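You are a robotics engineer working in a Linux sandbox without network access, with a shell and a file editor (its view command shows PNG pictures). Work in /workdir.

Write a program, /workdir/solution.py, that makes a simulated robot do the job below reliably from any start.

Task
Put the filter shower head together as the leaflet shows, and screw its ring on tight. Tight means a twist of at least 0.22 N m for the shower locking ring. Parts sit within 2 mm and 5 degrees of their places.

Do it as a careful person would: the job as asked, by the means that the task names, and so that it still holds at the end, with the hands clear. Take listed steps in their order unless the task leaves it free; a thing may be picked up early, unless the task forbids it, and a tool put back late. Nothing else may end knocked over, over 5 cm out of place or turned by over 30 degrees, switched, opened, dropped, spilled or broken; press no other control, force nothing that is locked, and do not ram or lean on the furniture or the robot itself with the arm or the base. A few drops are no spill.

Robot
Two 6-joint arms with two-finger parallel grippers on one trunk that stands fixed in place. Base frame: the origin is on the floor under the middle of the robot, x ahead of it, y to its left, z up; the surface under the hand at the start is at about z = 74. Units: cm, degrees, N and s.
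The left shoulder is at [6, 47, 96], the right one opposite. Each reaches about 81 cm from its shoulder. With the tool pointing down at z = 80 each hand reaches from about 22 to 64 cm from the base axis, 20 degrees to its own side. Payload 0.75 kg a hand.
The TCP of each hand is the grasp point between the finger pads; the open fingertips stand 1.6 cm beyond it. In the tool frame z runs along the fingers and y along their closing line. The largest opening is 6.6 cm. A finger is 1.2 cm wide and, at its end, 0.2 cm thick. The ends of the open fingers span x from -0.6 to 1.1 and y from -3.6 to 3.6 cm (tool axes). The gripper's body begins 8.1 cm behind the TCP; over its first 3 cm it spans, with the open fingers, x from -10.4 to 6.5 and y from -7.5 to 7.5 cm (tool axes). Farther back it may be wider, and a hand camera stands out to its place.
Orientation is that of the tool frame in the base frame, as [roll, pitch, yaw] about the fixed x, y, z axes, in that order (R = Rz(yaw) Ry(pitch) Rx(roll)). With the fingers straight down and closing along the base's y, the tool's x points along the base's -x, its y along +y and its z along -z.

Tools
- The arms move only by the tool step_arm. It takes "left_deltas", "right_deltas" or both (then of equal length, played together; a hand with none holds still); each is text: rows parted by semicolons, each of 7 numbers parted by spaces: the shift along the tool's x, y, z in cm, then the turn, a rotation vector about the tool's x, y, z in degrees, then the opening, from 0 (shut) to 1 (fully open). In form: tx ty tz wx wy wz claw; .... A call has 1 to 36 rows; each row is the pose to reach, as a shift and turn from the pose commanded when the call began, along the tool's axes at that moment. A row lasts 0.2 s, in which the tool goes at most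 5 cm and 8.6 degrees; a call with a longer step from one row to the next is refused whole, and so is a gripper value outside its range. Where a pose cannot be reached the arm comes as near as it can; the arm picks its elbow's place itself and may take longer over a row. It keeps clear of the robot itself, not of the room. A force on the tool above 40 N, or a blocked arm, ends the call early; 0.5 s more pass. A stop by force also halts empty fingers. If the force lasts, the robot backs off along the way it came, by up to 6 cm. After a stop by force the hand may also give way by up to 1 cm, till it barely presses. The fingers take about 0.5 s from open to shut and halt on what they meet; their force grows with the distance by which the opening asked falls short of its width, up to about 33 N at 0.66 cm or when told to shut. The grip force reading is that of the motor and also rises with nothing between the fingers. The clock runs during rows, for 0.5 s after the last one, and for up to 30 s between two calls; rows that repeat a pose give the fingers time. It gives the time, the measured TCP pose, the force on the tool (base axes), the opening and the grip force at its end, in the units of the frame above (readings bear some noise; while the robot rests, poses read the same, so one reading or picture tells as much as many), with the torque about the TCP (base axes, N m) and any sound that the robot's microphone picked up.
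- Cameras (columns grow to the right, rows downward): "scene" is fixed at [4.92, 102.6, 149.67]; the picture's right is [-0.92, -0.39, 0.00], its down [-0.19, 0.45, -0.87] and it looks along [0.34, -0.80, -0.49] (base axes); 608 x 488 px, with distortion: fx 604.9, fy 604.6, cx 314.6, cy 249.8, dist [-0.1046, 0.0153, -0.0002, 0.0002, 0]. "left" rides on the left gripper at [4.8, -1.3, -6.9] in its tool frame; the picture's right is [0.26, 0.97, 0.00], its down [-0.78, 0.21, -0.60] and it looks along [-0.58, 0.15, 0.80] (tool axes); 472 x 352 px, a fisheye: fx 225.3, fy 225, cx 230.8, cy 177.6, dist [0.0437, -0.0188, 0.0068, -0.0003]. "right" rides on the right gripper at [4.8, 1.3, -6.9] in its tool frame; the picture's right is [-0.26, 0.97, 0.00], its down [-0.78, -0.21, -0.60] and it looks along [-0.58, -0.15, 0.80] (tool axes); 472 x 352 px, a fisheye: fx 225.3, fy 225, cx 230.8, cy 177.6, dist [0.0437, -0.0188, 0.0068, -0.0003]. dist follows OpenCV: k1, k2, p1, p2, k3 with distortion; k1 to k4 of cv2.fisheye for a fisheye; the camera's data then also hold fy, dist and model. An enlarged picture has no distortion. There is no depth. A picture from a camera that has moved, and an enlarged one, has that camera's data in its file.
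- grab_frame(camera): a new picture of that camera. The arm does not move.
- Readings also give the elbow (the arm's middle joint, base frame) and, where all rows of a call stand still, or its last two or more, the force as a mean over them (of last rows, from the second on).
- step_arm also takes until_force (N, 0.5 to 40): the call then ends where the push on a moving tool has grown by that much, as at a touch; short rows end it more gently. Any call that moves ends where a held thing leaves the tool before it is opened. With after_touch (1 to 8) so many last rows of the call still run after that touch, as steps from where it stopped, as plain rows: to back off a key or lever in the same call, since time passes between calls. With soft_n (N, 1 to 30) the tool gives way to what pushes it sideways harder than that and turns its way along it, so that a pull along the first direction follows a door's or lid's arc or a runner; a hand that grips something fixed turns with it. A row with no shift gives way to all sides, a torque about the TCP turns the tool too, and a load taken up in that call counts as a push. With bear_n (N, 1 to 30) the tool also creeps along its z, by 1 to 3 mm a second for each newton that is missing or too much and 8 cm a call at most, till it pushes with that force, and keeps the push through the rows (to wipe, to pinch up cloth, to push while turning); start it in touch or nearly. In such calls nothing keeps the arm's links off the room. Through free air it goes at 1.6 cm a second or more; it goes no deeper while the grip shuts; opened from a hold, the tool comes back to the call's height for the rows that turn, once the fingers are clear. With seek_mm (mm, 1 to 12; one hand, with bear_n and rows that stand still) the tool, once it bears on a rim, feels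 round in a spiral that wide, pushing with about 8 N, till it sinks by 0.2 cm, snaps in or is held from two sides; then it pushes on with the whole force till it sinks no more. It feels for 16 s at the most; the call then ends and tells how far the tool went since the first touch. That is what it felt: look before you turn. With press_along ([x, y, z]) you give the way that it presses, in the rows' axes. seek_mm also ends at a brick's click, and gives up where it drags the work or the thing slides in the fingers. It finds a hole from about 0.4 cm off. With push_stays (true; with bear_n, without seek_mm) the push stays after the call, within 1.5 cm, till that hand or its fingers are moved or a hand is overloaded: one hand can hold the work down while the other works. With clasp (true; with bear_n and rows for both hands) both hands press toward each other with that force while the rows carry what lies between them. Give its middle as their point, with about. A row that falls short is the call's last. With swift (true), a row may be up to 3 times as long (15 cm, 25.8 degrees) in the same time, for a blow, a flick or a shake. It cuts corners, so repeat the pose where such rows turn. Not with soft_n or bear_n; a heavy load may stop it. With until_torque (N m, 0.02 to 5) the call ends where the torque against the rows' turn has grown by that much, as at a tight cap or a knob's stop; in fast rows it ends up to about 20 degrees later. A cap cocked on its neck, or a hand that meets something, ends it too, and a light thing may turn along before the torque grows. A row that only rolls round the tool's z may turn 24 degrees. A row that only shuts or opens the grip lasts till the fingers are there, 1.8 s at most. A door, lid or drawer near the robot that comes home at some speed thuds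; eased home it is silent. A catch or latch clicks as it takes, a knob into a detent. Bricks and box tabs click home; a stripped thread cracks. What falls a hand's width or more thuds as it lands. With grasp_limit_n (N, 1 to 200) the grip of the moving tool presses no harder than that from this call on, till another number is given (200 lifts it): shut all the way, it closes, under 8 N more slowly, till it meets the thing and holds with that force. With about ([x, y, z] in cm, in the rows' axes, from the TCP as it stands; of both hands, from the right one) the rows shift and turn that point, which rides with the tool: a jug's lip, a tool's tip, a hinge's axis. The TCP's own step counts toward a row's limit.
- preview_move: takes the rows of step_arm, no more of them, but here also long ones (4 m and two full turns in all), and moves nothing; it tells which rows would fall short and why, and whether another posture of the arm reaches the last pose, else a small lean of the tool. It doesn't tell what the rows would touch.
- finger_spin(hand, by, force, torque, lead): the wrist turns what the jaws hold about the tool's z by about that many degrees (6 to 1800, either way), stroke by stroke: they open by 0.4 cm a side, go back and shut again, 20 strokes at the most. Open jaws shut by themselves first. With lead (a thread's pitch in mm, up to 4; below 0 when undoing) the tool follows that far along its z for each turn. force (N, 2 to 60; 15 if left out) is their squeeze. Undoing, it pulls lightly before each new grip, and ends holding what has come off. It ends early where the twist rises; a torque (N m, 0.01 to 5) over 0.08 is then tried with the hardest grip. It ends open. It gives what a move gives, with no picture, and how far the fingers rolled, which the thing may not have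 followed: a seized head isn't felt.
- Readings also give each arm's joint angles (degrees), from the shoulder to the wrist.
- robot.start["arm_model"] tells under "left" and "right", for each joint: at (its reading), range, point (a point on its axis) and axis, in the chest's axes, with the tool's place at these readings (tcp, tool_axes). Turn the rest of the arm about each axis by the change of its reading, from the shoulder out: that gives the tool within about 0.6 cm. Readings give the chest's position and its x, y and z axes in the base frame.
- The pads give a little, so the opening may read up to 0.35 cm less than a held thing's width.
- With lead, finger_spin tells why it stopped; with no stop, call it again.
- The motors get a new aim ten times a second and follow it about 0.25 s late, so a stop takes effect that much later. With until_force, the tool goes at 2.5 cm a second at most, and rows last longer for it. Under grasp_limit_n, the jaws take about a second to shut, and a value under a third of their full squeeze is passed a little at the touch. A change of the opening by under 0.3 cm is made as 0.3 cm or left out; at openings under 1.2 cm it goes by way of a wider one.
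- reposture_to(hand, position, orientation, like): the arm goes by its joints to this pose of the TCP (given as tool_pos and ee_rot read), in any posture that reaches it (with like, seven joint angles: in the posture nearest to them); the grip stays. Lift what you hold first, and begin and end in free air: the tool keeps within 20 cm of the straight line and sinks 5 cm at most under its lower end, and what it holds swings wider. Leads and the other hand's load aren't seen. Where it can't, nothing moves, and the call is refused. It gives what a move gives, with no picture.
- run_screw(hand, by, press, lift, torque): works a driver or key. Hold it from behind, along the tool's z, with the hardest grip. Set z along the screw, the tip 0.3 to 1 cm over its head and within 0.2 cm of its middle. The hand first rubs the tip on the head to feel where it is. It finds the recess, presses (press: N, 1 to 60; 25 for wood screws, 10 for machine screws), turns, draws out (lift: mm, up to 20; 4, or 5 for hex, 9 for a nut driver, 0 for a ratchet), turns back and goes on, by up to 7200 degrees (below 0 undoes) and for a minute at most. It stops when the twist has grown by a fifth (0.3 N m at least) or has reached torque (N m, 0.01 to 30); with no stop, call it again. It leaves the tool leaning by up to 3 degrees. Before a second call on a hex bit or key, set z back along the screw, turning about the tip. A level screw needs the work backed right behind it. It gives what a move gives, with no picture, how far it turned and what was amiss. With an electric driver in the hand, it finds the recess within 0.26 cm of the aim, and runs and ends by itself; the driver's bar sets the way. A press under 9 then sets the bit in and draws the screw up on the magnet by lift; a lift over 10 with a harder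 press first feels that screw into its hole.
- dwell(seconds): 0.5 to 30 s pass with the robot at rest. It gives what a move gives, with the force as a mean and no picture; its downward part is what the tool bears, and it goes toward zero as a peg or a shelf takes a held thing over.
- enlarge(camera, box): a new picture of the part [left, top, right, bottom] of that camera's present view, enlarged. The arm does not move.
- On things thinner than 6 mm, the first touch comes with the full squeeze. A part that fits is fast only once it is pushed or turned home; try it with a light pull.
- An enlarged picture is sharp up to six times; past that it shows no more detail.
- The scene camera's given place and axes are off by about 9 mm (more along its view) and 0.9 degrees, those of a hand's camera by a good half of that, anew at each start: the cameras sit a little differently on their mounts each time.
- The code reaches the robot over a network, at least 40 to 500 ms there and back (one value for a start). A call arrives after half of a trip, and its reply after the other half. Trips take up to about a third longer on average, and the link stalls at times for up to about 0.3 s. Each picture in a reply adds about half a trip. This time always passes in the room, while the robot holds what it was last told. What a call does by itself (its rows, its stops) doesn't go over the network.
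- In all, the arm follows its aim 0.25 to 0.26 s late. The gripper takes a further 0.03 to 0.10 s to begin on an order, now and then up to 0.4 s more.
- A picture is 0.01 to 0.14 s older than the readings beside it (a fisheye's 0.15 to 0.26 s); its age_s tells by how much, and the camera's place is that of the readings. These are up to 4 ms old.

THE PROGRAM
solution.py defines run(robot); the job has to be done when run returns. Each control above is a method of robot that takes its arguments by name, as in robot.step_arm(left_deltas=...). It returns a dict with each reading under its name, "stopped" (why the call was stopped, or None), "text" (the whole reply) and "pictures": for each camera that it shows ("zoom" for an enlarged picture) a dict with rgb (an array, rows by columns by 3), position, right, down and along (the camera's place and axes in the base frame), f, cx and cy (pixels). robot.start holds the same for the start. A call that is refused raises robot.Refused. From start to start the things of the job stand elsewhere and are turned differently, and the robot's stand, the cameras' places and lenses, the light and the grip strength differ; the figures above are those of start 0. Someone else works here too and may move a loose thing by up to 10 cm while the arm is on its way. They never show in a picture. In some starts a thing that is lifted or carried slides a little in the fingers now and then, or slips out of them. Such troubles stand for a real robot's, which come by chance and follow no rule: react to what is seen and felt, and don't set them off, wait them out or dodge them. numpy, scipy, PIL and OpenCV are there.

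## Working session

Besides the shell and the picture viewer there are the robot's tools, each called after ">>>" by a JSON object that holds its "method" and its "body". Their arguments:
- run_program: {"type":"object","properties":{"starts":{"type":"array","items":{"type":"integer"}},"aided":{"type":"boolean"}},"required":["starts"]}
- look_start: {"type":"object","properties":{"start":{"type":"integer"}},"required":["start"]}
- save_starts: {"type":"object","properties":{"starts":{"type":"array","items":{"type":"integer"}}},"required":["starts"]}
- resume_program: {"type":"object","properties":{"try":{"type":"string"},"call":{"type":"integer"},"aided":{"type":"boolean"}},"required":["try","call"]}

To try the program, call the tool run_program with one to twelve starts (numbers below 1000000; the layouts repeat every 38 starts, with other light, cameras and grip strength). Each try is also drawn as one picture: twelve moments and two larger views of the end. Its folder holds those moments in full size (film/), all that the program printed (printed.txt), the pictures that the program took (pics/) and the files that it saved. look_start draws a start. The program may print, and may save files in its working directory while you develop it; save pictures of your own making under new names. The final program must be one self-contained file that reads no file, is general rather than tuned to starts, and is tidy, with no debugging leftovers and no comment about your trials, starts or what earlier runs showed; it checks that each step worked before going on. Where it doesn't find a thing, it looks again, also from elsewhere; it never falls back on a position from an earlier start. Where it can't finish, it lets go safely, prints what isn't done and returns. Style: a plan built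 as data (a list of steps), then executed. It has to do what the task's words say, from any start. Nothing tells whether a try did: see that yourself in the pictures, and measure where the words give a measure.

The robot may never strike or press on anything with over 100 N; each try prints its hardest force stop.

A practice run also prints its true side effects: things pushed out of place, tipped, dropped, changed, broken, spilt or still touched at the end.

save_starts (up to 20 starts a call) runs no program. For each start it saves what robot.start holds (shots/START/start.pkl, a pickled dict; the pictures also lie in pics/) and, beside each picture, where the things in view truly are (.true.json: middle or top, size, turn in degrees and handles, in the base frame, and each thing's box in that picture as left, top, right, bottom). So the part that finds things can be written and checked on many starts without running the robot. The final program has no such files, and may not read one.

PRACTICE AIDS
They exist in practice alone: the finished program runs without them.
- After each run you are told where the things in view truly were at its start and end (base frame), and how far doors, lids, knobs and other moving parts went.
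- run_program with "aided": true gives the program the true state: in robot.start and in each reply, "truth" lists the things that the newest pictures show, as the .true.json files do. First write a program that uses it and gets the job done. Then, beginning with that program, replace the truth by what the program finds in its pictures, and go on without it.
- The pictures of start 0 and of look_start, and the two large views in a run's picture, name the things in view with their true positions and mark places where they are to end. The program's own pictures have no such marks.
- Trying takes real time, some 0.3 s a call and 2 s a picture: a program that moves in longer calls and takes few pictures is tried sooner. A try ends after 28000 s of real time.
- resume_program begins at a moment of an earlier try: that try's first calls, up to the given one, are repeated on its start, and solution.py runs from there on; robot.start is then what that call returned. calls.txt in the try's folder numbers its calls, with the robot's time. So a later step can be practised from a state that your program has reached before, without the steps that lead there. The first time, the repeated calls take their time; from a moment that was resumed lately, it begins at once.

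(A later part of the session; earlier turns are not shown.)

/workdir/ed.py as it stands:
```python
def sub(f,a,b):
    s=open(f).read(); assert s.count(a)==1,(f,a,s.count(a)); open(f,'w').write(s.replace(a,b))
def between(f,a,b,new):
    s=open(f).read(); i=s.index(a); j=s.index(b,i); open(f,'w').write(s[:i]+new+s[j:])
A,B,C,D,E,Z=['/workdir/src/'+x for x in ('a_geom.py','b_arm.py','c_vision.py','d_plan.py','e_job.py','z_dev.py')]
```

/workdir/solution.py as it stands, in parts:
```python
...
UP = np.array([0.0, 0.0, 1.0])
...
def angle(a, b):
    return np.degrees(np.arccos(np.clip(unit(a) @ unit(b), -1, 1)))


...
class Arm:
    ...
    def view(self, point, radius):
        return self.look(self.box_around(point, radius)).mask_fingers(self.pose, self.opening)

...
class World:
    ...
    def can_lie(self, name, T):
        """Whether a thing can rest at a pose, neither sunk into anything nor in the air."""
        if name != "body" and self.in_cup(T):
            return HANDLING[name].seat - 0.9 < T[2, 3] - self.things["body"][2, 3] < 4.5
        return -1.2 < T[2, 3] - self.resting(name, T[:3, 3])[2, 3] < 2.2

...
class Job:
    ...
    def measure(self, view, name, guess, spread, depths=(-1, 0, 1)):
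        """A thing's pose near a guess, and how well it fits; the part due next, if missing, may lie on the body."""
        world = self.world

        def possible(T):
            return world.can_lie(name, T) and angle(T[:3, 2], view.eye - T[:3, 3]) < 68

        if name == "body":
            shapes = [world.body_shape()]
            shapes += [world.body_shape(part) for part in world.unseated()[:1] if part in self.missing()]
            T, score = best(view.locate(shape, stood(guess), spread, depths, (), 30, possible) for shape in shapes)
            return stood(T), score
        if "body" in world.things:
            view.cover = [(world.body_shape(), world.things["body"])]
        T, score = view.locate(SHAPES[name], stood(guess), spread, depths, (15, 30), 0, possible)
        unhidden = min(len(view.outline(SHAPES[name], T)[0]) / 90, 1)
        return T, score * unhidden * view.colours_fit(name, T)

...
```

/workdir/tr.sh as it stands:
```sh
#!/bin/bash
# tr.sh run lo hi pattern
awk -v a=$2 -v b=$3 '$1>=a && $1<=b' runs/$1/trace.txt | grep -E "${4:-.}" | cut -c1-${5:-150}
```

```bash
cd /workdir; for s in 21 59 53 79; do echo == $s; ./tr.sh 030_start$s 0 999 'TROUBLE|SEAT|STIR|PUTDOWN|LIE|choose (seal|fil|str)|held (seal|fil|str)|grip .* 0.0 ->' 130 | awk '{k=$3$4; if(k!=p||$3=="choose")print; p=k}' | head -48; done
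```

```text
== 21
 15   12.3 LIE 12.29 [42.01 -5.31 79.8 ] -80.0 ['ring']
 27   40.4    grip left 0.0 -> 5.77 32.6
 34   53.6 PUTDOWN
 36   55.9 TROUBLE the body is not where it was
 39   58.7 LIE 8.76 [42.01 -5.31 79.8 ] -80.0 []
 48   77.1    grip left 0.0 -> 2.35 33.1
 55   90.5 PUTDOWN
 58   93.0 choose strainer right (75, 0)
 61  102.6 choose strainer right (75, 0)
 66  110.8    grip right 0.0 -> 0.87 18.6
 69  115.5    held strainer [ 0.53 -0.    1.93] [1.4 0.1]
 87  139.6 SEAT strainer True
 87  139.6 choose filter left (345, 20)
 90  146.8 choose filter left (330, 20)
 96  157.1    grip left 0.0 -> 1.25 19.0
 99  162.4    held filter [0.73 0.02 1.79] [-19.7   0.4]
114  185.7 SEAT filter True
114  185.7 choose seal left (330, 37)
116  190.1 choose seal left (315, 37)
123  202.9    grip left 0.0 -> 0.61 14.0
126  207.9    held seal [ 0.44 -2.1   1.06] [-33.9   1.5]
130  215.1 PUTDOWN
130  215.1 choose seal left (315, 20)
132  217.1 choose seal left (315, 20)
137  226.0    grip left 0.0 -> 0.55 13.6
140  230.3    held seal [ 0.39 -2.1   1.19] [-20.2   5.1]
152  246.4 SEAT seal True
164  268.0    grip right 0.0 -> 1.28 19.5
178  285.2 SEAT plate True
186  301.1    grip left 0.0 -> 5.77 33.3
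200  325.6 STIR [42.35 -5.62 81.98]
202  331.6 STIR [42.59 -5.59 81.74]
209  340.1 SEAT ring True
218  354.4    grip left 0.0 -> 2.64 32.6
224  368.6    grip right 0.0 -> 5.65 19.7
== 59
 15   12.2 LIE 12.15 [41.99 -5.42 79.8 ] -80.0 ['ring']
 24   35.2    grip left 0.0 -> 5.76 20.6
 31   48.5 PUTDOWN
 41   62.5    grip left 0.0 -> 2.35 21.4
 48   75.7 PUTDOWN
 51   78.5 choose strainer right (75, 0)
 54   88.0 choose strainer right (75, 0)
 59   95.6    grip right 0.0 -> 0.86 21.4
 62  100.2    held strainer [ 0.49 -0.01  1.9 ] [-0.1  0.4]
 80  123.5 SEAT strainer True
 80  123.5 choose filter left (345, 20)
 83  130.4 choose filter left (330, 20)
 90  140.5    grip left 0.0 -> 1.25 21.1
 93  145.7    held filter [0.56 0.02 1.84] [-18.2   0.4]
103  162.8 STIR [42.44 -5.63 83.94]
103  162.8 TROUBLE the filter does not go in
104  164.0    grip left 0.0 -> 1.27 21.0
107  167.0    held filter [0.48 0.04 1.84] [-11.4  -0.8]
113  178.5 PUTDOWN
113  178.5 choose filter left (315, 20)
115  180.5 choose filter left (315, 20)
122  190.4    grip left 0.0 -> 1.27 21.1
125  195.0    held filter [0.63 0.03 1.82] [-19.    0.3]
141  218.0 SEAT filter True
141  218.0 choose seal left (330, 37)
143  222.1 choose seal left (315, 37)
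149  232.2    grip left 0.0 -> 0.67 15.6
152  237.6    held seal [ 0.39 -2.06  1.03] [-34.1   0.5]
156  244.8 PUTDOWN
156  244.8 choose seal left (330, 20)
158  247.6 choose seal left (330, 20)
164  256.6    grip left 0.0 -> 0.65 15.6
167  261.2    held seal [ 0.48 -2.13  1.33] [-20.3   0.3]
179  276.6 SEAT seal False
179  276.6 TROUBLE the seal is not seated
180  278.5 choose seal right (120, 0)
183  285.8 choose seal right (120, 0)
193  300.2    grip right 0.0 -> 0.7 16.4
196  303.6    held seal [ 0.37 -2.14  1.37] [-0.5  1.5]
211  320.3 SEAT seal True
220  333.2    grip right 0.0 -> 1.27 21.1
238  354.5 SEAT plate True
246  369.6    grip left 0.0 -> 5.76 21.1
261  390.4 TROUBLE the ring has caught on the way down
262  392.1    grip left 0.0 -> 5.71 19.9
271  407.6 PUTDOWN
279  418.6    grip left 0.0 -> 5.83 21.1
300  449.6 SEAT ring True
== 53
 28   28.1 LIE 9.92 [39.35 -3.55 79.8 ] -90.0 ['ring']
 37   44.9    grip right 0.0 -> 5.74 32.0
 44   56.9 PUTDOWN
 56   75.0    grip left 0.0 -> 2.34 31.9
 63   88.0 PUTDOWN
 66   90.3 choose strainer left (315, 30)
 68   94.8 choose strainer left (315, 30)
 75  105.8    grip left 0.0 -> 0.89 19.2
 78  110.8    held strainer [0.61 0.02 1.89] [-29.6   0.6]
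 82  117.8 PUTDOWN
 82  117.8 choose strainer right (60, 0)
 85  125.5 choose strainer right (60, 0)
 92  136.0    grip right 0.0 -> 0.89 18.6
 95  140.3    held strainer [ 0.29 -0.05  1.82] [-0.7  1.5]
108  157.4 SEAT strainer True
108  157.4 choose filter right (60, 0)
110  160.0 choose filter right (60, 0)
115  167.9    grip right 0.0 -> 1.29 17.4
118  171.8    held filter [ 0.27 -0.02  1.74] [-0.1  0.1]
134  194.1 SEAT filter True
134  194.1 choose seal right (30, 0)
136  197.6 choose seal right (30, 0)
141  206.3    grip right 0.0 -> 0.63 19.7
144  211.6    held seal [ 0.35 -2.15  1.11] [ 1.  -0.3]
159  229.0 SEAT seal True
167  241.3    grip right 0.0 -> 1.25 18.6
185  263.5 SEAT plate True
195  278.2    grip right 0.0 -> 5.74 32.3
211  298.5 SEAT ring True
220  315.8    grip left 0.0 -> 2.64 31.9
226  328.9    grip right 0.0 -> 5.71 19.1
== 79
 15   12.7 LIE 15.38 [42.66 -6.96 79.8 ] -100.0 ['ring']
 23   35.4    grip right 0.0 -> 5.81 32.9
 25   39.4 TROUBLE the right arm was stopped: stopped in row 5 (right hand): the held thing left the tool; the commanded pose is n
 26   40.7    grip right 0.0 -> 0.0 23.1
 31   46.5 LIE 15.32 [42.66 -6.96 79.8 ] -100.0 ['ring']
 38   59.4    grip right 0.0 -> 5.78 32.9
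 45   73.1 PUTDOWN
 55   90.0    grip left 0.0 -> 2.3 33.2
 62  103.5 PUTDOWN
 65  106.0 choose strainer right (60, 0)
 68  116.1 choose strainer right (60, 10)
 73  124.5    grip right 0.0 -> 0.88 19.0
 76  128.7    held strainer [ 0.52 -0.02  2.13] [-9.8  0.5]
 91  149.7 SEAT strainer True
 91  149.7 choose filter left (330, 37)
 94  157.5 choose filter left (330, 30)
102  170.4    grip left 0.0 -> 1.28 18.9
104  173.1 TROUBLE the left arm was stopped: stopped in row 1 (left hand): the held thing left the tool; the commanded pose is now
105  174.4    grip left 0.0 -> 0.0 1.0
111  181.1 choose filter left (330, 30)
114  186.4 choose filter left (330, 30)
119  194.5    grip left 0.0 -> 1.28 19.6
122  199.2    held filter [0.77 0.03 1.83] [-28.6   0.4]
131  215.6 STIR [42.58 -6.34 82.96]
139  229.2 SEAT filter True
139  229.2 choose seal right (60, 0)
142  237.0 choose seal right (60, 0)
148  247.2    grip right 0.0 -> 0.65 20.8
151  251.6    held seal [ 0.36 -2.15  0.9 ] [-0.6  0.7]
164  266.9 SEAT seal True
171  279.1    grip right 0.0 -> 1.26 18.5
189  301.2 SEAT plate True
196  312.7    grip right 0.0 -> 5.81 33.0
209  335.7 STIR [42.86 -7.35 81.78]
216  342.6 SEAT ring True
225  360.7    grip left 0.0 -> 2.62 32.8
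230  372.7    grip right 0.0 -> 5.66 19.5
```

```bash
cd /workdir && ./tr.sh 030_start59 90 104 '' 190; ./tr.sh 030_start79 99 106 '' 190;  cat t44.py
```

```text
 90  140.5    grip left 0.0 -> 1.25 21.1
 91  142.1       move l [56.5 23.4 81.8] miss [ 0.24 -0.07  0.76] q [-25.  39.  81.  -1.  40.   6.] [-0.2, 0.2, -8.1]
 92  145.7       move l [41.5 -4.5 87.6] miss [ 0.17 -0.39  0.52] q [-56.  48.  52.   3.  60.  -6.] 
 93  145.7    fit filter 0.68 [41.37 -4.1  85.14] [-0.2 -0.2] moved [ 0.01 -0.04  0.04]
 93  145.7    held filter [0.56 0.02 1.84] [-18.2   0.4]
 93  145.7    fit stack 0.66 [41.85 -5.18 79.9 ] [-0.2 -0.4] moved [ 0.31 -0.71  0.7 ]
 93  145.7 ALIGN filter [-1.15 -0.3   5.24] 0.3 bo[41.2, 2.3]/0/79.8/-82 fi[41.7, -4.0]/0/86.1/145
 94  147.6       move l [41.8 -5.2 86.8] miss [-0.07  0.06  0.04] q [-56.  52.  45.   3.  63.  -6.] 
 95  147.6    fit filter 0.71 [41.93 -5.24 84.89] [-0.2 -0.3] moved [0. 0. 0.]
 95  147.6    held filter [0.56 0.03 1.84] [-18.3   0.3]
 95  147.6    fit stack 0.65 [41.86 -5.21 79.9 ] [-0.5 -0.4] moved [ 0.01 -0.03 -0.  ]
 95  147.6 ALIGN filter [0.03 0.06 4.99] 0.31 bo[41.2, 2.3]/0/79.8/-82 fi[42.3, -5.2]/0/85.8/145
 96  150.2       move l [41.8 -5.2 84.3] miss [0.04 0.22 0.14] q [-56.  54.  47.   3.  59.  -6.] 
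 97  151.4       move l [41.8 -5.2 84.2] miss [0.28 0.01 0.25] q [-57.  54.  48.   3.  60.  -7.] 
 98  152.8       move l [41.8 -5.2 84.3] miss [ 0.08 -0.15  0.25] q [-56.  53.  49.   3.  58.  -6.] 
 99  154.0       move l [41.8 -5.2 84.1] miss [-0.07  0.   -0.29] q [-56.  53.  49.   3.  58.  -6.] 
100  155.2       move l [41.8 -5.2 84.4] miss [ 0.01 -0.06  0.07] q [-56.  53.  49.   3.  58.  -6.] 
100  155.2 LOW [ 0.01 -0.06 -0.01]
101  155.2    fit filter 0.73 [41.85 -5.16 82.44] [0.2 0.1] moved [-0.01  0.01  0.01]
101  155.2    held filter [0.57 0.02 1.82] [-18.6   0.3]
101  155.2    fit stack 0.63 [41.85 -5.24 79.84] [-0.1 -0.1] moved [-0.02 -0.02 -0.06]
101  155.2 ALIGN filter [-0.07  0.02  2.59] 0.21 bo[41.2, 2.3]/0/79.8/-82 fi[42.2, -5.1]/0/83.4/145
102  158.6       move l [41.8 -5.2 83.1] miss [-0.46  0.41 -1.05] q [-56.  54.  48.   3.  57.  -6.] [-0.2, 0.3, 2.9]
103  162.8 STIR [42.44 -5.63 83.94]
103  162.8 TROUBLE the filter does not go in
104  164.0    grip left 0.0 -> 1.27 21.0
 99  165.8       move l [61.   5.9 79.3] miss [-0.15  0.06  0.13] q [-38.  64.  39.   5.  46. -11.] 
100  167.1       move l [61.   5.9 79. ] miss [-0.18  0.07 -0.05] q [-38.  64.  39.   5.  45. -11.] 
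101  168.3       move l [61.   5.9 79. ] miss [ 0.06 -0.08 -0.13] q [-38.  64.  38.   4.  47. -11.] 
102  170.4    grip left 0.0 -> 1.28 18.9
103  172.1       move l [61.   6.  81.6] miss [ 0.29 -0.24  1.09] q [-38.  62.  40.   4.  48. -11.] [5.8, -5.2, -6.8]
104  173.1 step_arm stopped in row 1 (left hand): the held thing left the tool; the commanded pose is now the measured one
104  173.1 TROUBLE the left arm was stopped: stopped in row 1 (left hand): the held thing left the tool; the commanded pose is now the measured one
105  174.4    grip left 0.0 -> 0.0 1.0
106  175.9    grip left 1.1 -> 1.1 0.0
from dev import *
import sys
ims=[];lab=[]
for a in sys.argv[1:]:
    d,ps=a.split(':'); d='runs/'+d; st,log=load(d); N=notes(d)
    for i in map(int,ps.split(',')):
        im=log[i][2]['pictures']['zoom']['rgb'].copy(); l=d[5:]+' '+str(i)
        for k,c in zip([k for j,kind,k in N if kind=='fit' and k['pic']==i],[(255,0,255),(0,255,0),(255,255,0)]*9):
            v=view_of(log,k); pts,_=v.outline(Shape(*k['shape']),k['T'],48); l+=' %s %.2f'%(k['name'],k['q'])
            for u in v.pixels(pts): cv2.circle(im,(int(u[0]*16),int(u[1]*16)),14,c,-1,cv2.LINE_AA,4)
        for k in [k for j,kind,k in N if kind=='spots' and k['pic']==i]:
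            v=view_of(log,k)
            for n,s in enumerate(k['spots']): u=v.pixels(s); cv2.putText(im,str(n),(int(u[0])-4,int(u[1])+4),0,.45,(255,0,255),1)
        ims.append(im); lab.append(l)
        print(d,i,[(t['name'].split()[-1],t['centre'],t['tilt'],t['yaw']) for t in log[i][2].get('truth',[]) if 'body' in t['name']])
n=len(ims); cols=3 if n<=6 else 4 if n<=16 else 5
sheet(ims,'pics/m.png',cols,min(1,3.2/cols),lab)
```

```bash
cd /workdir && ./tr.sh 030_start79 119 133 'fit|LOW|ALIGN|move' 170; python3 t44.py 030_start79:122,125 030_start59:93,96 030_start21:126,140
```

```text
120  196.2       move l [60.7  6.2 81.8] miss [ 0.13 -0.09  0.86] q [-38.  61.  42.   4.  47. -11.] [6.1, -5.2, -7.0]
121  199.2       move l [42.5 -7.1 88.3] miss [ 0.16 -0.26  1.03] q [-56.  47.  56.  -2.  47.   1.] 
122  199.2    fit filter 0.64 [42.47 -7.   85.27] [ 0.6 -0.6] moved [0.05 0.04 0.05]
122  199.2    fit stack 0.57 [43.04 -6.41 79.81] [-0.8  0.5] moved [ 0.44  0.92 -0.02]
122  199.2 ALIGN filter [ 0.7  -0.43  5.45] 0.83 bo[44.0, 0.4]/0/79.8/-100 fi[42.0, -7.7]/1/86.4/158
123  201.4       move l [42.9 -6.2 86.8] miss [-0.07  0.09 -0.38] q [-56.  47.  58.  -2.  44.   2.] 
124  201.4    fit filter 0.66 [43.11 -6.5  85.22] [-0.3  0.2] moved [-0.  0.  0.]
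124  201.4    fit stack 0.57 [43.03 -6.37 79.81] [-0.8  0.5] moved [-0.    0.04 -0.01]
124  201.4 ALIGN filter [0.11 0.1  5.41] 0.32 bo[44.0, 0.4]/0/79.8/-100 fi[42.6, -7.2]/0/86.3/158
125  204.2       move l [42.9 -6.2 84.3] miss [-0.11  0.16 -0.76] q [-56.  48.  60.  -2.  41.   2.] 
126  205.7       move l [42.9 -6.2 84.3] miss [-0.12 -0.07  0.09] q [-56.  49.  60.  -1.  40.   2.] 
127  206.9       move l [42.9 -6.2 84.2] miss [ 0.06 -0.07  0.06] q [-56.  49.  60.  -2.  41.   2.] 
128  208.2       move l [42.9 -6.2 84.2] miss [-0.03  0.02  0.09] q [-56.  49.  60.  -2.  40.   2.] 
128  208.2 LOW [-0.03  0.02  0.21]
129  208.2    fit filter 0.71 [43.06 -6.39 82.12] [ 0. -0.] moved [-0.  0. -0.]
129  208.2    fit stack 0.53 [43.   -6.31 79.7 ] [ 0. -0.] moved [-0.03  0.06 -0.11]
129  208.2 ALIGN filter [0.07 0.08 2.42] 0.06 bo[44.0, 0.4]/0/79.8/-100 fi[42.6, -7.1]/0/83.2/158
130  211.3       move l [42.9 -6.2 83.1] miss [-0.12  0.08 -0.56] q [-56.  49.  60.  -2.  39.   2.] [-0.4, 2.5, 6.1]
132  217.3       move l [42.9 -6.2 82.5] miss [ 0.12  0.16 -0.23] q [-56.  50.  61.  -2.  38.   2.] [3.1, -5.1, 4.2]
133  219.8       move l [42.9 -6.2 80.7] miss [ 0.13  0.1  -0.24] q [-56.  51.  61.  -2.  36.   2.] [-0.6, 0.8, 4.4]
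runs/030_start79 122 [('body', [44.0, 0.4, 77.5], 0, -100.0)]Traceback (most recent call last):
  File "/workdir/t44.py", line 7, in <module>
    im=log[i][2]['pictures']['zoom']['rgb'].copy(); l=d[5:]+' '+str(i)
       ~~~~~~~~~~~~~~~~~~~~~^^^^^^^^
KeyError: 'zoom'
```

```bash
cd /workdir && python3 t44.py 030_start79:122,129 030_start59:95,101 030_start21:126,140
```

```text
runs/030_start79 122 [('body', [44.0, 0.4, 77.5], 0, -100.0)]
runs/030_start79 129 [('body', [44.0, 0.4, 77.5], 0, -100.0)]
runs/030_start59 95 [('body', [41.2, 2.3, 77.5], 0, -82.0)]
runs/030_start59 101 [('body', [41.2, 2.3, 77.5], 0, -82.0)]
runs/030_start21 126 [('body', [41.4, 1.9, 77.5], 0, -82.0)]
runs/030_start21 140 [('body', [41.4, 1.9, 77.5], 0, -82.0)]
```

View /workdir/pics/m.png

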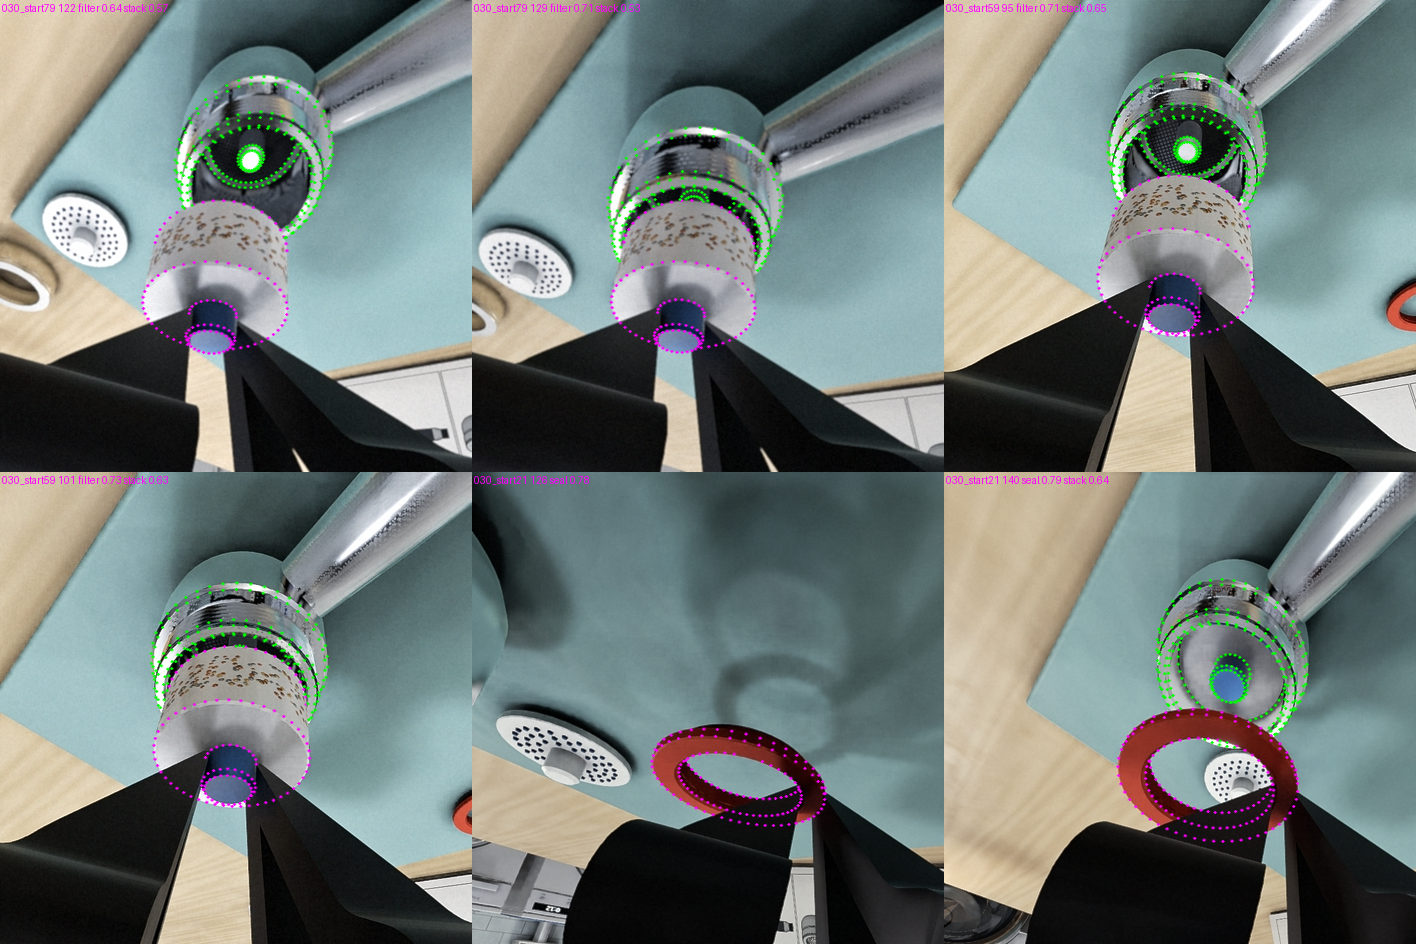

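```bash
cd /workdir && cat > e8.py <<'EOF'
from ed import *
sub(E,'''        world = self.world

        def possible(T):
            return world.can_lie(name, T) and angle(T[:3, 2], view.eye - T[:3, 3]) < 68
''','''        world, slant = self.world, max(angle(UP, view.eye - guess[:3, 3]) + 8, 68)

        def possible(T):
            return world.can_lie(name, T) and angle(T[:3, 2], view.eye - T[:3, 3]) < slant
''')
EOF
python3 e8.py && cat src/[a-y]_*.py > solution.py && python3 -c "import solution;print('ok')" && awk 'length>120' solution.py; grep -n "development\|truth" solution.py
```

```text
ok
```

>>> {"method": "run_program", "body": {"starts": [24,25,26,27]}}

```text
start 24: the program ran to its end; ended at 436 s after 266 calls; force stops 0; side effects: none; picture: runs/031_start24/film.png
truly, at the start (base frame, cm): hand shower body middle [42.3, 11.0, 77.5], turned -61.0 degrees; mesh strainer middle [34.3, -14.4, 76.1], turned 81.0 degrees; bead filter middle [53.7, 10.0, 76.8], turned -31.0 degrees; shower seal middle [54.6, 20.2, 75.6], turned -37.0 degrees; spray plate middle [58.3, -14.4, 76.1], turned -152.0 degrees; shower locking ring middle [39.0, -3.6, 76.2], turned -86.0 degrees; green work board middle [45.0, 4.3, 74.6], turned -86.0 degrees; shower head leaflet middle [74.9, 3.6, 87.3], turned -91.0 degrees
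truly, at the end (base frame, cm): hand shower body middle [35.2, 5.5, 77.5], turned -79.0 degrees; mesh strainer middle [36.7, -2.0, 76.7], turned 93.0 degrees; bead filter middle [36.7, -1.9, 77.9], turned -52.0 degrees; shower seal middle [36.7, -2.0, 79.7], turned -34.0 degrees; spray plate middle [36.7, -2.0, 80.6], turned -129.0 degrees; shower locking ring middle [36.7, -2.0, 79.7], turned -95.0 degrees; boat funnel middle [44.5, 68.5, 76.2], turned -90.0 degrees; green work board middle [45.0, 4.3, 74.6], turned -86.0 degrees

start 25: the program ran to its end; ended at 418 s after 243 calls; force stops 0; side effects: none; picture: runs/031_start25/film.png
truly, at the start (base frame, cm): hand shower body middle [38.9, 7.9, 77.5], turned -67.0 degrees; mesh strainer middle [28.3, -20.2, 76.1], turned -60.0 degrees; bead filter middle [52.6, 11.4, 76.8], turned -119.0 degrees; shower seal middle [52.8, -4.4, 75.6], turned 121.0 degrees; spray plate middle [53.1, -17.5, 76.1], turned 28.0 degrees; shower locking ring middle [34.2, -6.3, 76.2], turned -92.0 degrees; green work board middle [40.9, 1.0, 74.6], turned -92.0 degrees; shower head leaflet middle [69.8, 3.1, 87.3], turned -89.0 degrees
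truly, at the end (base frame, cm): hand shower body middle [32.0, 8.7, 77.5], turned -89.0 degrees; mesh strainer middle [32.1, 1.0, 76.7], turned -43.0 degrees; bead filter middle [32.1, 1.0, 77.9], turned -154.0 degrees; shower seal middle [32.1, 1.1, 79.7], turned 134.0 degrees; spray plate middle [32.1, 1.1, 80.6], turned 42.0 degrees; shower locking ring middle [32.2, 1.1, 79.7], turned -97.0 degrees; boat funnel middle [39.5, 63.5, 76.2], turned -90.0 degrees; boat funnel middle [39.5, 69.0, 76.2], turned -90.0 degrees; funnel crown middle [31.5, 71.1, 74.6], turned -90.0 degrees; green work board middle [40.9, 1.0, 74.6], turned -92.0 degrees
Could not put the strainer in: the strainer is not where it was

start 26: the program ran to its end; ended at 441 s after 258 calls; force stops 0; side effects: none; picture: runs/031_start26/film.png
truly, at the start (base frame, cm): hand shower body middle [44.5, 10.1, 77.5], turned 98.0 degrees; mesh strainer middle [47.9, -23.7, 74.9], turned 8.0 degrees; bead filter middle [53.0, -1.1, 76.8], turned 46.0 degrees; shower seal middle [31.0, 3.3, 75.3], turned -31.0 degrees; spray plate middle [54.6, -14.5, 76.1], turned -111.0 degrees; shower locking ring middle [39.0, -5.5, 76.2], turned -90.0 degrees; green work board middle [45.5, 2.0, 74.6], turned -90.0 degrees
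truly, at the end (base frame, cm): hand shower body middle [40.1, 5.3, 77.5], turned -110.0 degrees; mesh strainer middle [37.5, -1.9, 76.7], turned 39.0 degrees; bead filter middle [37.5, -1.9, 77.9], turned 57.0 degrees; shower seal middle [37.5, -1.9, 79.7], turned 84.0 degrees; spray plate middle [37.4, -1.9, 80.6], turned -73.0 degrees; shower locking ring middle [37.5, -1.9, 79.7], turned -82.0 degrees; boat funnel middle [44.5, 63.5, 76.2], turned -90.0 degrees; funnel crown middle [36.5, 71.1, 74.6], turned -90.0 degrees; boat funnel middle [44.5, 69.0, 76.2], turned -90.0 degrees
Could not lay the body within reach: the right arm was stopped: stopped in row 5 (right hand): the held thing left the tool; the commanded pose is now the measured one

start 27: the program ran to its end; ended at 420 s after 227 calls; force stops 0; side effects: none; picture: runs/031_start27/film.png
truly, at the start (base frame, cm): hand shower body middle [44.9, 5.4, 77.5], turned -67.0 degrees; mesh strainer middle [47.6, -13.1, 76.1], turned 12.0 degrees; bead filter middle [58.5, 2.1, 76.8], turned 179.0 degrees; shower seal middle [58.1, -14.5, 75.6], turned -103.0 degrees; spray plate middle [49.7, -21.7, 76.1], turned -125.0 degrees; shower locking ring middle [40.1, -8.8, 76.2], turned -92.0 degrees; green work board middle [46.9, -1.5, 74.6], turned -92.0 degrees
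truly, at the end (base frame, cm): hand shower body middle [37.5, 6.0, 77.5], turned -90.0 degrees; bead filter middle [37.5, -1.6, 77.9], turned 162.0 degrees; spray plate middle [37.5, -1.7, 80.6], turned -94.0 degrees; shower locking ring middle [37.5, -1.6, 79.7], turned -98.0 degrees; boat funnel middle [44.5, 63.5, 76.2], turned -90.0 degrees; boat funnel middle [44.5, 69.0, 76.2], turned -90.0 degrees; funnel crown middle [36.5, 71.1, 74.6], turned -90.0 degrees
Could not put the filter in: the filter is not where it was
```

View /workdir/runs/031_start27/film.png

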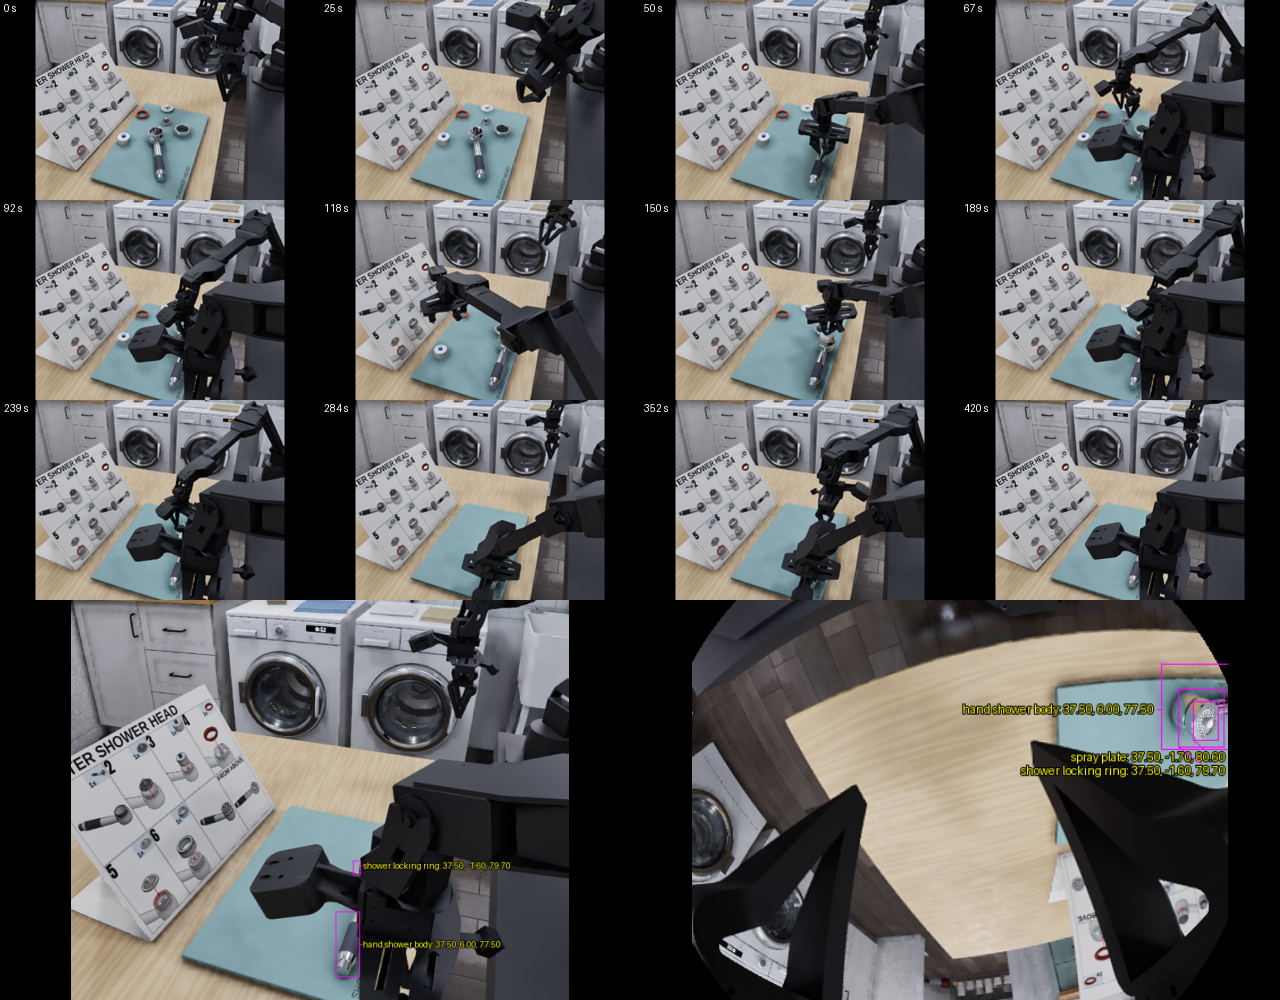

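```bash
cd /workdir; ls runs/031_start27/pics | tr '\n' ' ' | cut -c1-1500; ls runs/031_start27/film
```

```text
000_left.json 000_left.png 000_right.json 000_right.png 000_scene.json 000_scene.png 002_zoom.json 002_zoom.png 004_zoom.json 004_zoom.png 007_zoom.json 007_zoom.png 009_zoom.json 009_zoom.png 011_zoom.json 011_zoom.png 012_zoom.json 012_zoom.png 014_zoom.json 014_zoom.png 015_zoom.json 015_zoom.png 016_zoom.json 016_zoom.png 018_zoom.json 018_zoom.png 019_zoom.json 019_zoom.png 023_zoom.json 023_zoom.png 024_zoom.json 024_zoom.png 027_zoom.json 027_zoom.png 045_zoom.json 045_zoom.png 046_zoom.json 046_zoom.png 050_zoom.json 050_zoom.png 053_zoom.json 053_zoom.png 060_zoom.json 060_zoom.png 063_zoom.json 063_zoom.png 078_zoom.json 078_zoom.png 082_zoom.json 082_zoom.png 085_zoom.json 085_zoom.png 089_zoom.json 089_zoom.png 091_zoom.json 091_zoom.png 094_zoom.json 094_zoom.png 097_zoom.json 097_zoom.png 105_zoom.json 105_zoom.png 107_zoom.json 107_zoom.png 122_zoom.json 122_zoom.png 126_zoom.json 126_zoom.png 128_zoom.json 128_zoom.png 136_zoom.json 136_zoom.png 138_zoom.json 138_zoom.png 147_zoom.json 147_zoom.png 150_zoom.json 150_zoom.png 152_zoom.json 152_zoom.png 159_zoom.json 159_zoom.png 161_zoom.json 161_zoom.png 169_zoom.json 169_zoom.png 171_zoom.json 171_zoom.png 173_zoom.json 173_zoom.png 180_zoom.json 180_zoom.png 182_zoom.json 182_zoom.png 189_zoom.json 189_zoom.png 194_zoom.json 194_zoom.png 198_zoom.json 198_zoom.png 199_zoom.json 199_zoom.png 201_zoom.json 201_zoom.png 208_zoom.json 208_zoom.png 222_zoom.json 222_zoom.png 235_zoom.json 235_zoom.png 247_zoom.js
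00_0s.png
01_25s.png
02_50s.png
03_67s.png
04_92s.png
05_118s.png
06_150s.png
07_189s.png
08_239s.png
09_284s.png
10_352s.png
11_420s.png
```

```bash
cd /workdir && cat > cs.py <<'EOF'
import sys,glob,cv2,numpy as np
fs=sorted(glob.glob(f'runs/{sys.argv[1]}/pics/*_zoom.png'))[int(sys.argv[2]) if len(sys.argv)>2 else 0:]
n=8; S=190; ims=[]
for f in fs:
    im=cv2.resize(cv2.imread(f),(S,S),interpolation=cv2.INTER_AREA); cv2.putText(im,f.split('/')[-1][:3],(3,14),0,.5,(255,0,255),1); ims.append(im)
ims+=[ims[0]*0]*(-len(ims)%n)
cv2.imwrite('pics/cs.png',np.vstack([np.hstack(ims[i:i+n]) for i in range(0,len(ims),n)]))
EOF
python3 cs.py 031_start27 14
```

```text
(no output)
```

View /workdir/pics/cs.png

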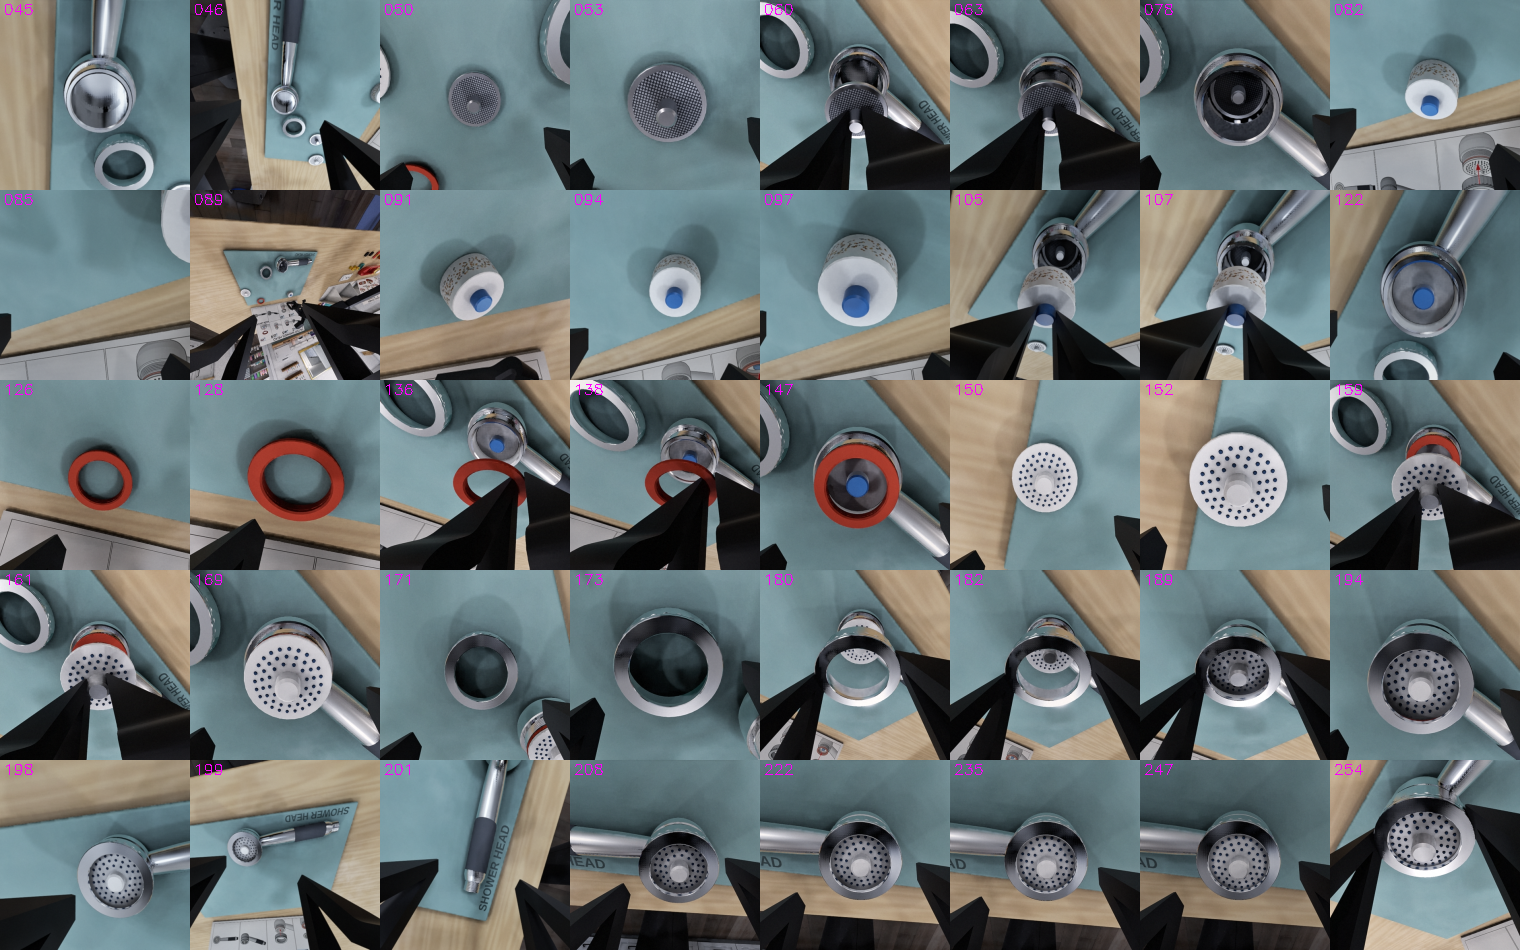

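>>> {"method": "run_program", "body": {"starts": [28,29,30,31]}}

```text
start 28: the program ran to its end; ended at 466 s after 289 calls; force stops 0; side effects: none; picture: runs/032_start28/film.png
truly, at the start (base frame, cm): hand shower body middle [40.5, 20.9, 77.5], turned -65.0 degrees; mesh strainer middle [43.0, -1.8, 76.1], turned -10.0 degrees; bead filter middle [51.8, 5.0, 76.8], turned 35.0 degrees; shower seal middle [33.1, -5.7, 75.6], turned -84.0 degrees; spray plate middle [44.6, -8.9, 75.7], turned -3.0 degrees; shower locking ring middle [36.2, 6.5, 76.2], turned -90.0 degrees; green work board middle [42.7, 14.0, 74.6], turned -90.0 degrees
truly, at the end (base frame, cm): hand shower body middle [35.2, 9.2, 77.5], turned -99.0 degrees; mesh strainer middle [34.0, 1.7, 76.7], turned 8.0 degrees; shower seal middle [34.0, 1.7, 79.7], turned -85.0 degrees; spray plate middle [34.0, 1.7, 80.6], turned 61.0 degrees; shower locking ring middle [34.0, 1.7, 79.7], turned -124.0 degrees; green work board middle [42.7, 14.0, 74.6], turned -90.0 degrees
Could not put the seal in: the right arm was stopped: stopped in row 7 (right hand): the held thing left the tool; the commanded pose is now the measured one

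start 29: the program ran to its end; ended at 420 s after 236 calls; force stops 0; side effects: none; picture: runs/032_start29/film.png
truly, at the start (base frame, cm): hand shower body middle [42.0, 6.9, 77.5], turned -60.0 degrees; mesh strainer middle [30.8, -16.6, 75.7], turned -56.0 degrees; bead filter middle [52.9, 15.0, 76.8], turned -64.0 degrees; shower seal middle [57.8, -10.4, 75.6], turned -45.0 degrees; spray plate middle [43.3, -18.5, 76.1], turned -73.0 degrees; shower locking ring middle [38.9, -7.8, 76.2], turned -85.0 degrees; green work board middle [44.7, 0.2, 74.6], turned -85.0 degrees
truly, at the end (base frame, cm): hand shower body middle [35.3, 7.8, 77.5], turned -81.0 degrees; mesh strainer middle [36.6, 0.2, 76.7], turned -58.0 degrees; bead filter middle [36.6, 0.3, 77.9], turned -85.0 degrees; spray plate middle [36.5, 0.3, 80.6], turned -63.0 degrees; shower locking ring middle [36.5, 0.2, 79.7], turned -78.0 degrees; boat funnel middle [44.5, 63.5, 76.2], turned -90.0 degrees; boat funnel middle [44.5, 69.0, 76.2], turned -90.0 degrees; funnel crown middle [36.5, 71.1, 74.6], turned -90.0 degrees

start 30: the program ran to its end; ended at 567 s after 603 calls; force stops 1, the hardest at 40 N; side effects: none; picture: runs/032_start30/film.png
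truly, at the start (base frame, cm): hand shower body middle [43.6, 22.0, 77.5], turned -31.0 degrees; mesh strainer middle [33.6, -9.0, 76.1], turned -12.0 degrees; bead filter middle [60.1, -2.6, 76.4], turned -177.0 degrees; shower seal middle [43.6, -13.2, 74.4], turned 121.0 degrees; spray plate middle [48.6, -1.1, 76.1], turned -7.0 degrees; shower locking ring middle [38.7, 4.0, 76.2], turned -92.0 degrees; green work board middle [45.4, 11.3, 74.6], turned -92.0 degrees
truly, at the end (base frame, cm): hand shower body middle [43.6, 22.0, 77.5], turned -31.0 degrees; mesh strainer middle [33.6, -9.0, 76.1], turned -12.0 degrees; shower seal middle [43.6, -13.2, 74.4], turned 121.0 degrees; spray plate middle [48.6, -1.1, 76.1], turned -7.0 degrees; shower locking ring middle [38.7, 4.0, 76.2], turned -92.0 degrees; green work board middle [45.4, 11.3, 74.6], turned -92.0 degrees; shower head leaflet middle [73.4, 9.0, 87.3], turned -89.0 degrees
Could not find the body and the parts: not found: filter
Could not find the body and the parts: not found: filter
Could not find the body and the parts: not found: filter
Could not find the body and the parts: not found: filter
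Could not find the body and the parts: not found: filter
Could not find the body and the parts: not found: filter
Could not find the body and the parts: not found: filter
Could not find the body and the parts: not found: filter
Not done: the strainer is not in place; the filter is not in place; the seal is not in place; the plate is not in place; the ring is not in place; the ring is not tight

start 31: the program ran to its end; ended at 379 s after 232 calls; force stops 0; side effects: none; picture: runs/032_start31/film.png
truly, at the start (base frame, cm): hand shower body middle [40.6, 8.7, 77.5], turned -65.0 degrees; mesh strainer middle [29.9, -5.7, 76.1], turned -179.0 degrees; bead filter middle [47.2, -13.7, 76.8], turned -91.0 degrees; shower seal middle [54.1, -24.7, 74.4], turned -173.0 degrees; spray plate middle [53.0, 3.9, 76.1], turned -149.0 degrees; shower locking ring middle [39.3, -8.2, 76.2], turned -41.0 degrees; green work board middle [42.9, 1.8, 74.6], turned -90.0 degrees
truly, at the end (base frame, cm): hand shower body middle [33.9, 6.7, 77.5], turned -82.0 degrees; mesh strainer middle [35.0, -0.8, 76.7], turned 173.0 degrees; bead filter middle [35.0, -0.8, 77.9], turned -84.0 degrees; shower seal middle [35.0, -0.8, 79.7], turned -148.0 degrees; spray plate middle [35.0, -0.8, 80.6], turned -169.0 degrees; shower locking ring middle [35.0, -0.8, 79.7], turned -43.0 degrees; boat funnel middle [44.5, 63.5, 76.2], turned -90.0 degrees; boat funnel middle [44.5, 69.0, 76.2], turned -90.0 degrees; funnel crown middle [36.5, 71.1, 74.6], turned -90.0 degrees; green work board middle [42.9, 1.8, 74.6], turned -90.0 degrees
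```

View /workdir/runs/032_start30/film.png

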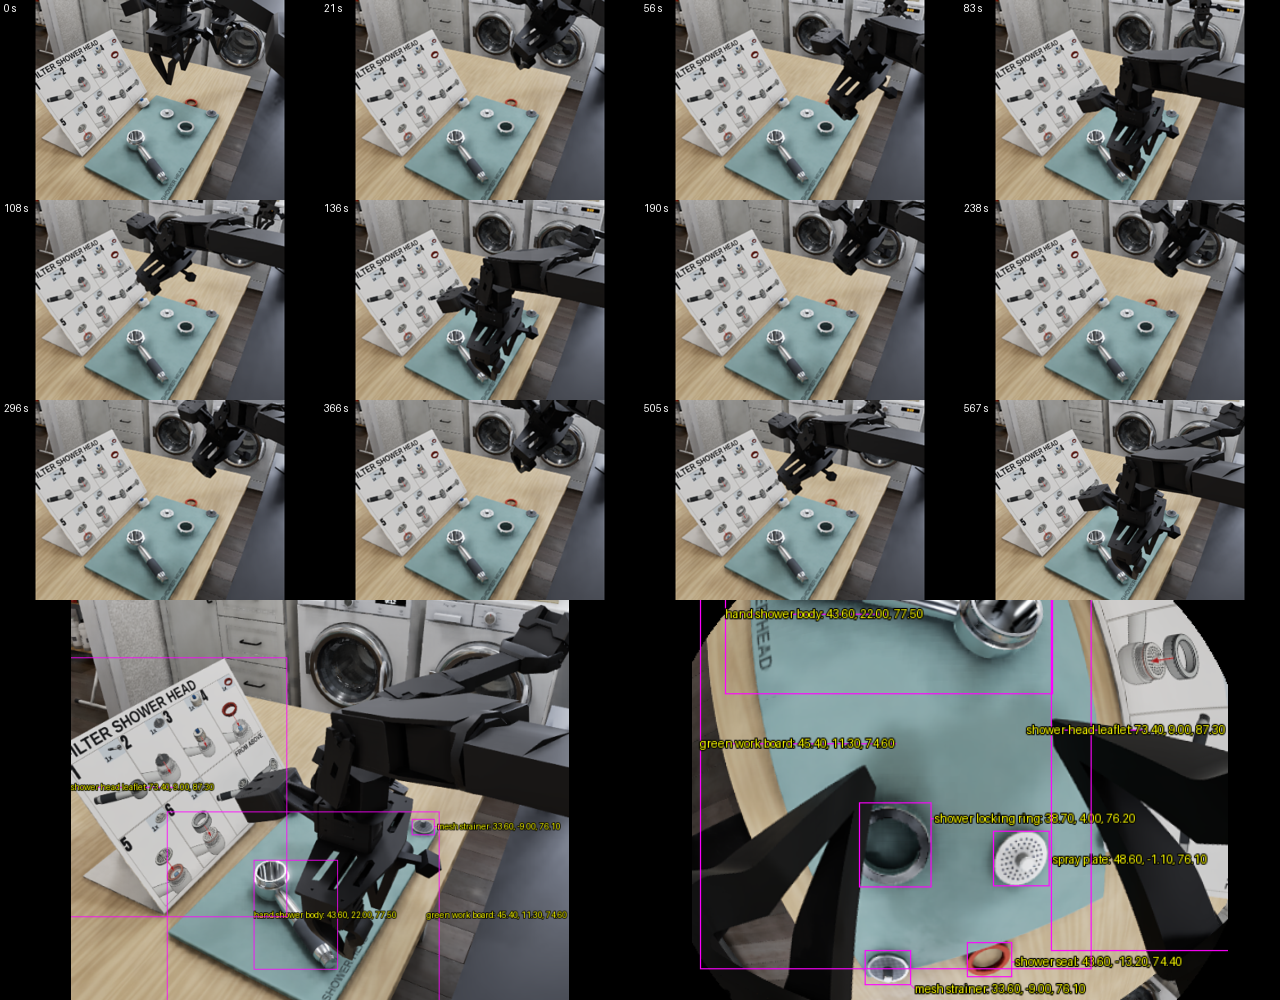

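```bash
cd /workdir; grep -v -E "s (step_arm|enlarge)$" runs/032_start30/calls.txt | head; head -80 runs/032_start30/calls.txt | tr '\n' ';'; ls runs/032_start30/pics | grep -c zoom.png
```

```text
1 1.8 s step_arm;2 2.0 s enlarge;3 4.9 s step_arm;4 5.0 s enlarge;5 8.0 s step_arm;6 8.1 s enlarge;7 10.6 s step_arm;8 10.8 s enlarge;9 12.4 s step_arm;10 12.5 s enlarge;11 13.0 s enlarge;12 14.4 s enlarge;13 15.7 s enlarge;14 17.4 s enlarge;15 18.6 s enlarge;16 19.5 s enlarge;17 19.9 s enlarge;18 20.4 s enlarge;19 20.9 s enlarge;20 22.4 s step_arm;21 22.5 s enlarge;22 22.9 s enlarge;23 23.5 s enlarge;24 24.2 s enlarge;25 24.7 s enlarge;26 25.1 s enlarge;27 27.7 s step_arm;28 27.8 s enlarge;29 28.3 s enlarge;30 28.8 s enlarge;31 31.3 s step_arm;32 31.4 s enlarge;33 31.9 s enlarge;34 32.3 s enlarge;35 32.8 s enlarge;36 33.4 s enlarge;37 33.9 s enlarge;38 34.5 s enlarge;39 37.1 s step_arm;40 37.3 s enlarge;41 37.8 s enlarge;42 38.3 s enlarge;43 38.9 s enlarge;44 39.5 s enlarge;45 42.1 s step_arm;46 42.3 s enlarge;47 42.7 s enlarge;48 43.3 s enlarge;49 43.8 s enlarge;50 46.1 s step_arm;51 46.3 s enlarge;52 46.7 s enlarge;53 47.2 s enlarge;54 47.7 s enlarge;55 48.3 s enlarge;56 48.7 s enlarge;57 49.3 s enlarge;58 51.8 s step_arm;59 51.9 s enlarge;60 52.4 s enlarge;61 52.9 s enlarge;62 53.4 s enlarge;63 55.6 s step_arm;64 55.8 s enlarge;65 56.2 s enlarge;66 56.8 s enlarge;67 59.1 s step_arm;68 59.3 s enlarge;69 59.8 s enlarge;70 60.2 s enlarge;71 60.9 s enlarge;72 61.5 s enlarge;73 62.0 s enlarge;74 65.0 s step_arm;75 69.5 s step_arm;76 69.7 s enlarge;77 71.1 s step_arm;78 71.2 s enlarge;79 73.0 s step_arm;80 77.7 s step_arm;482
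```

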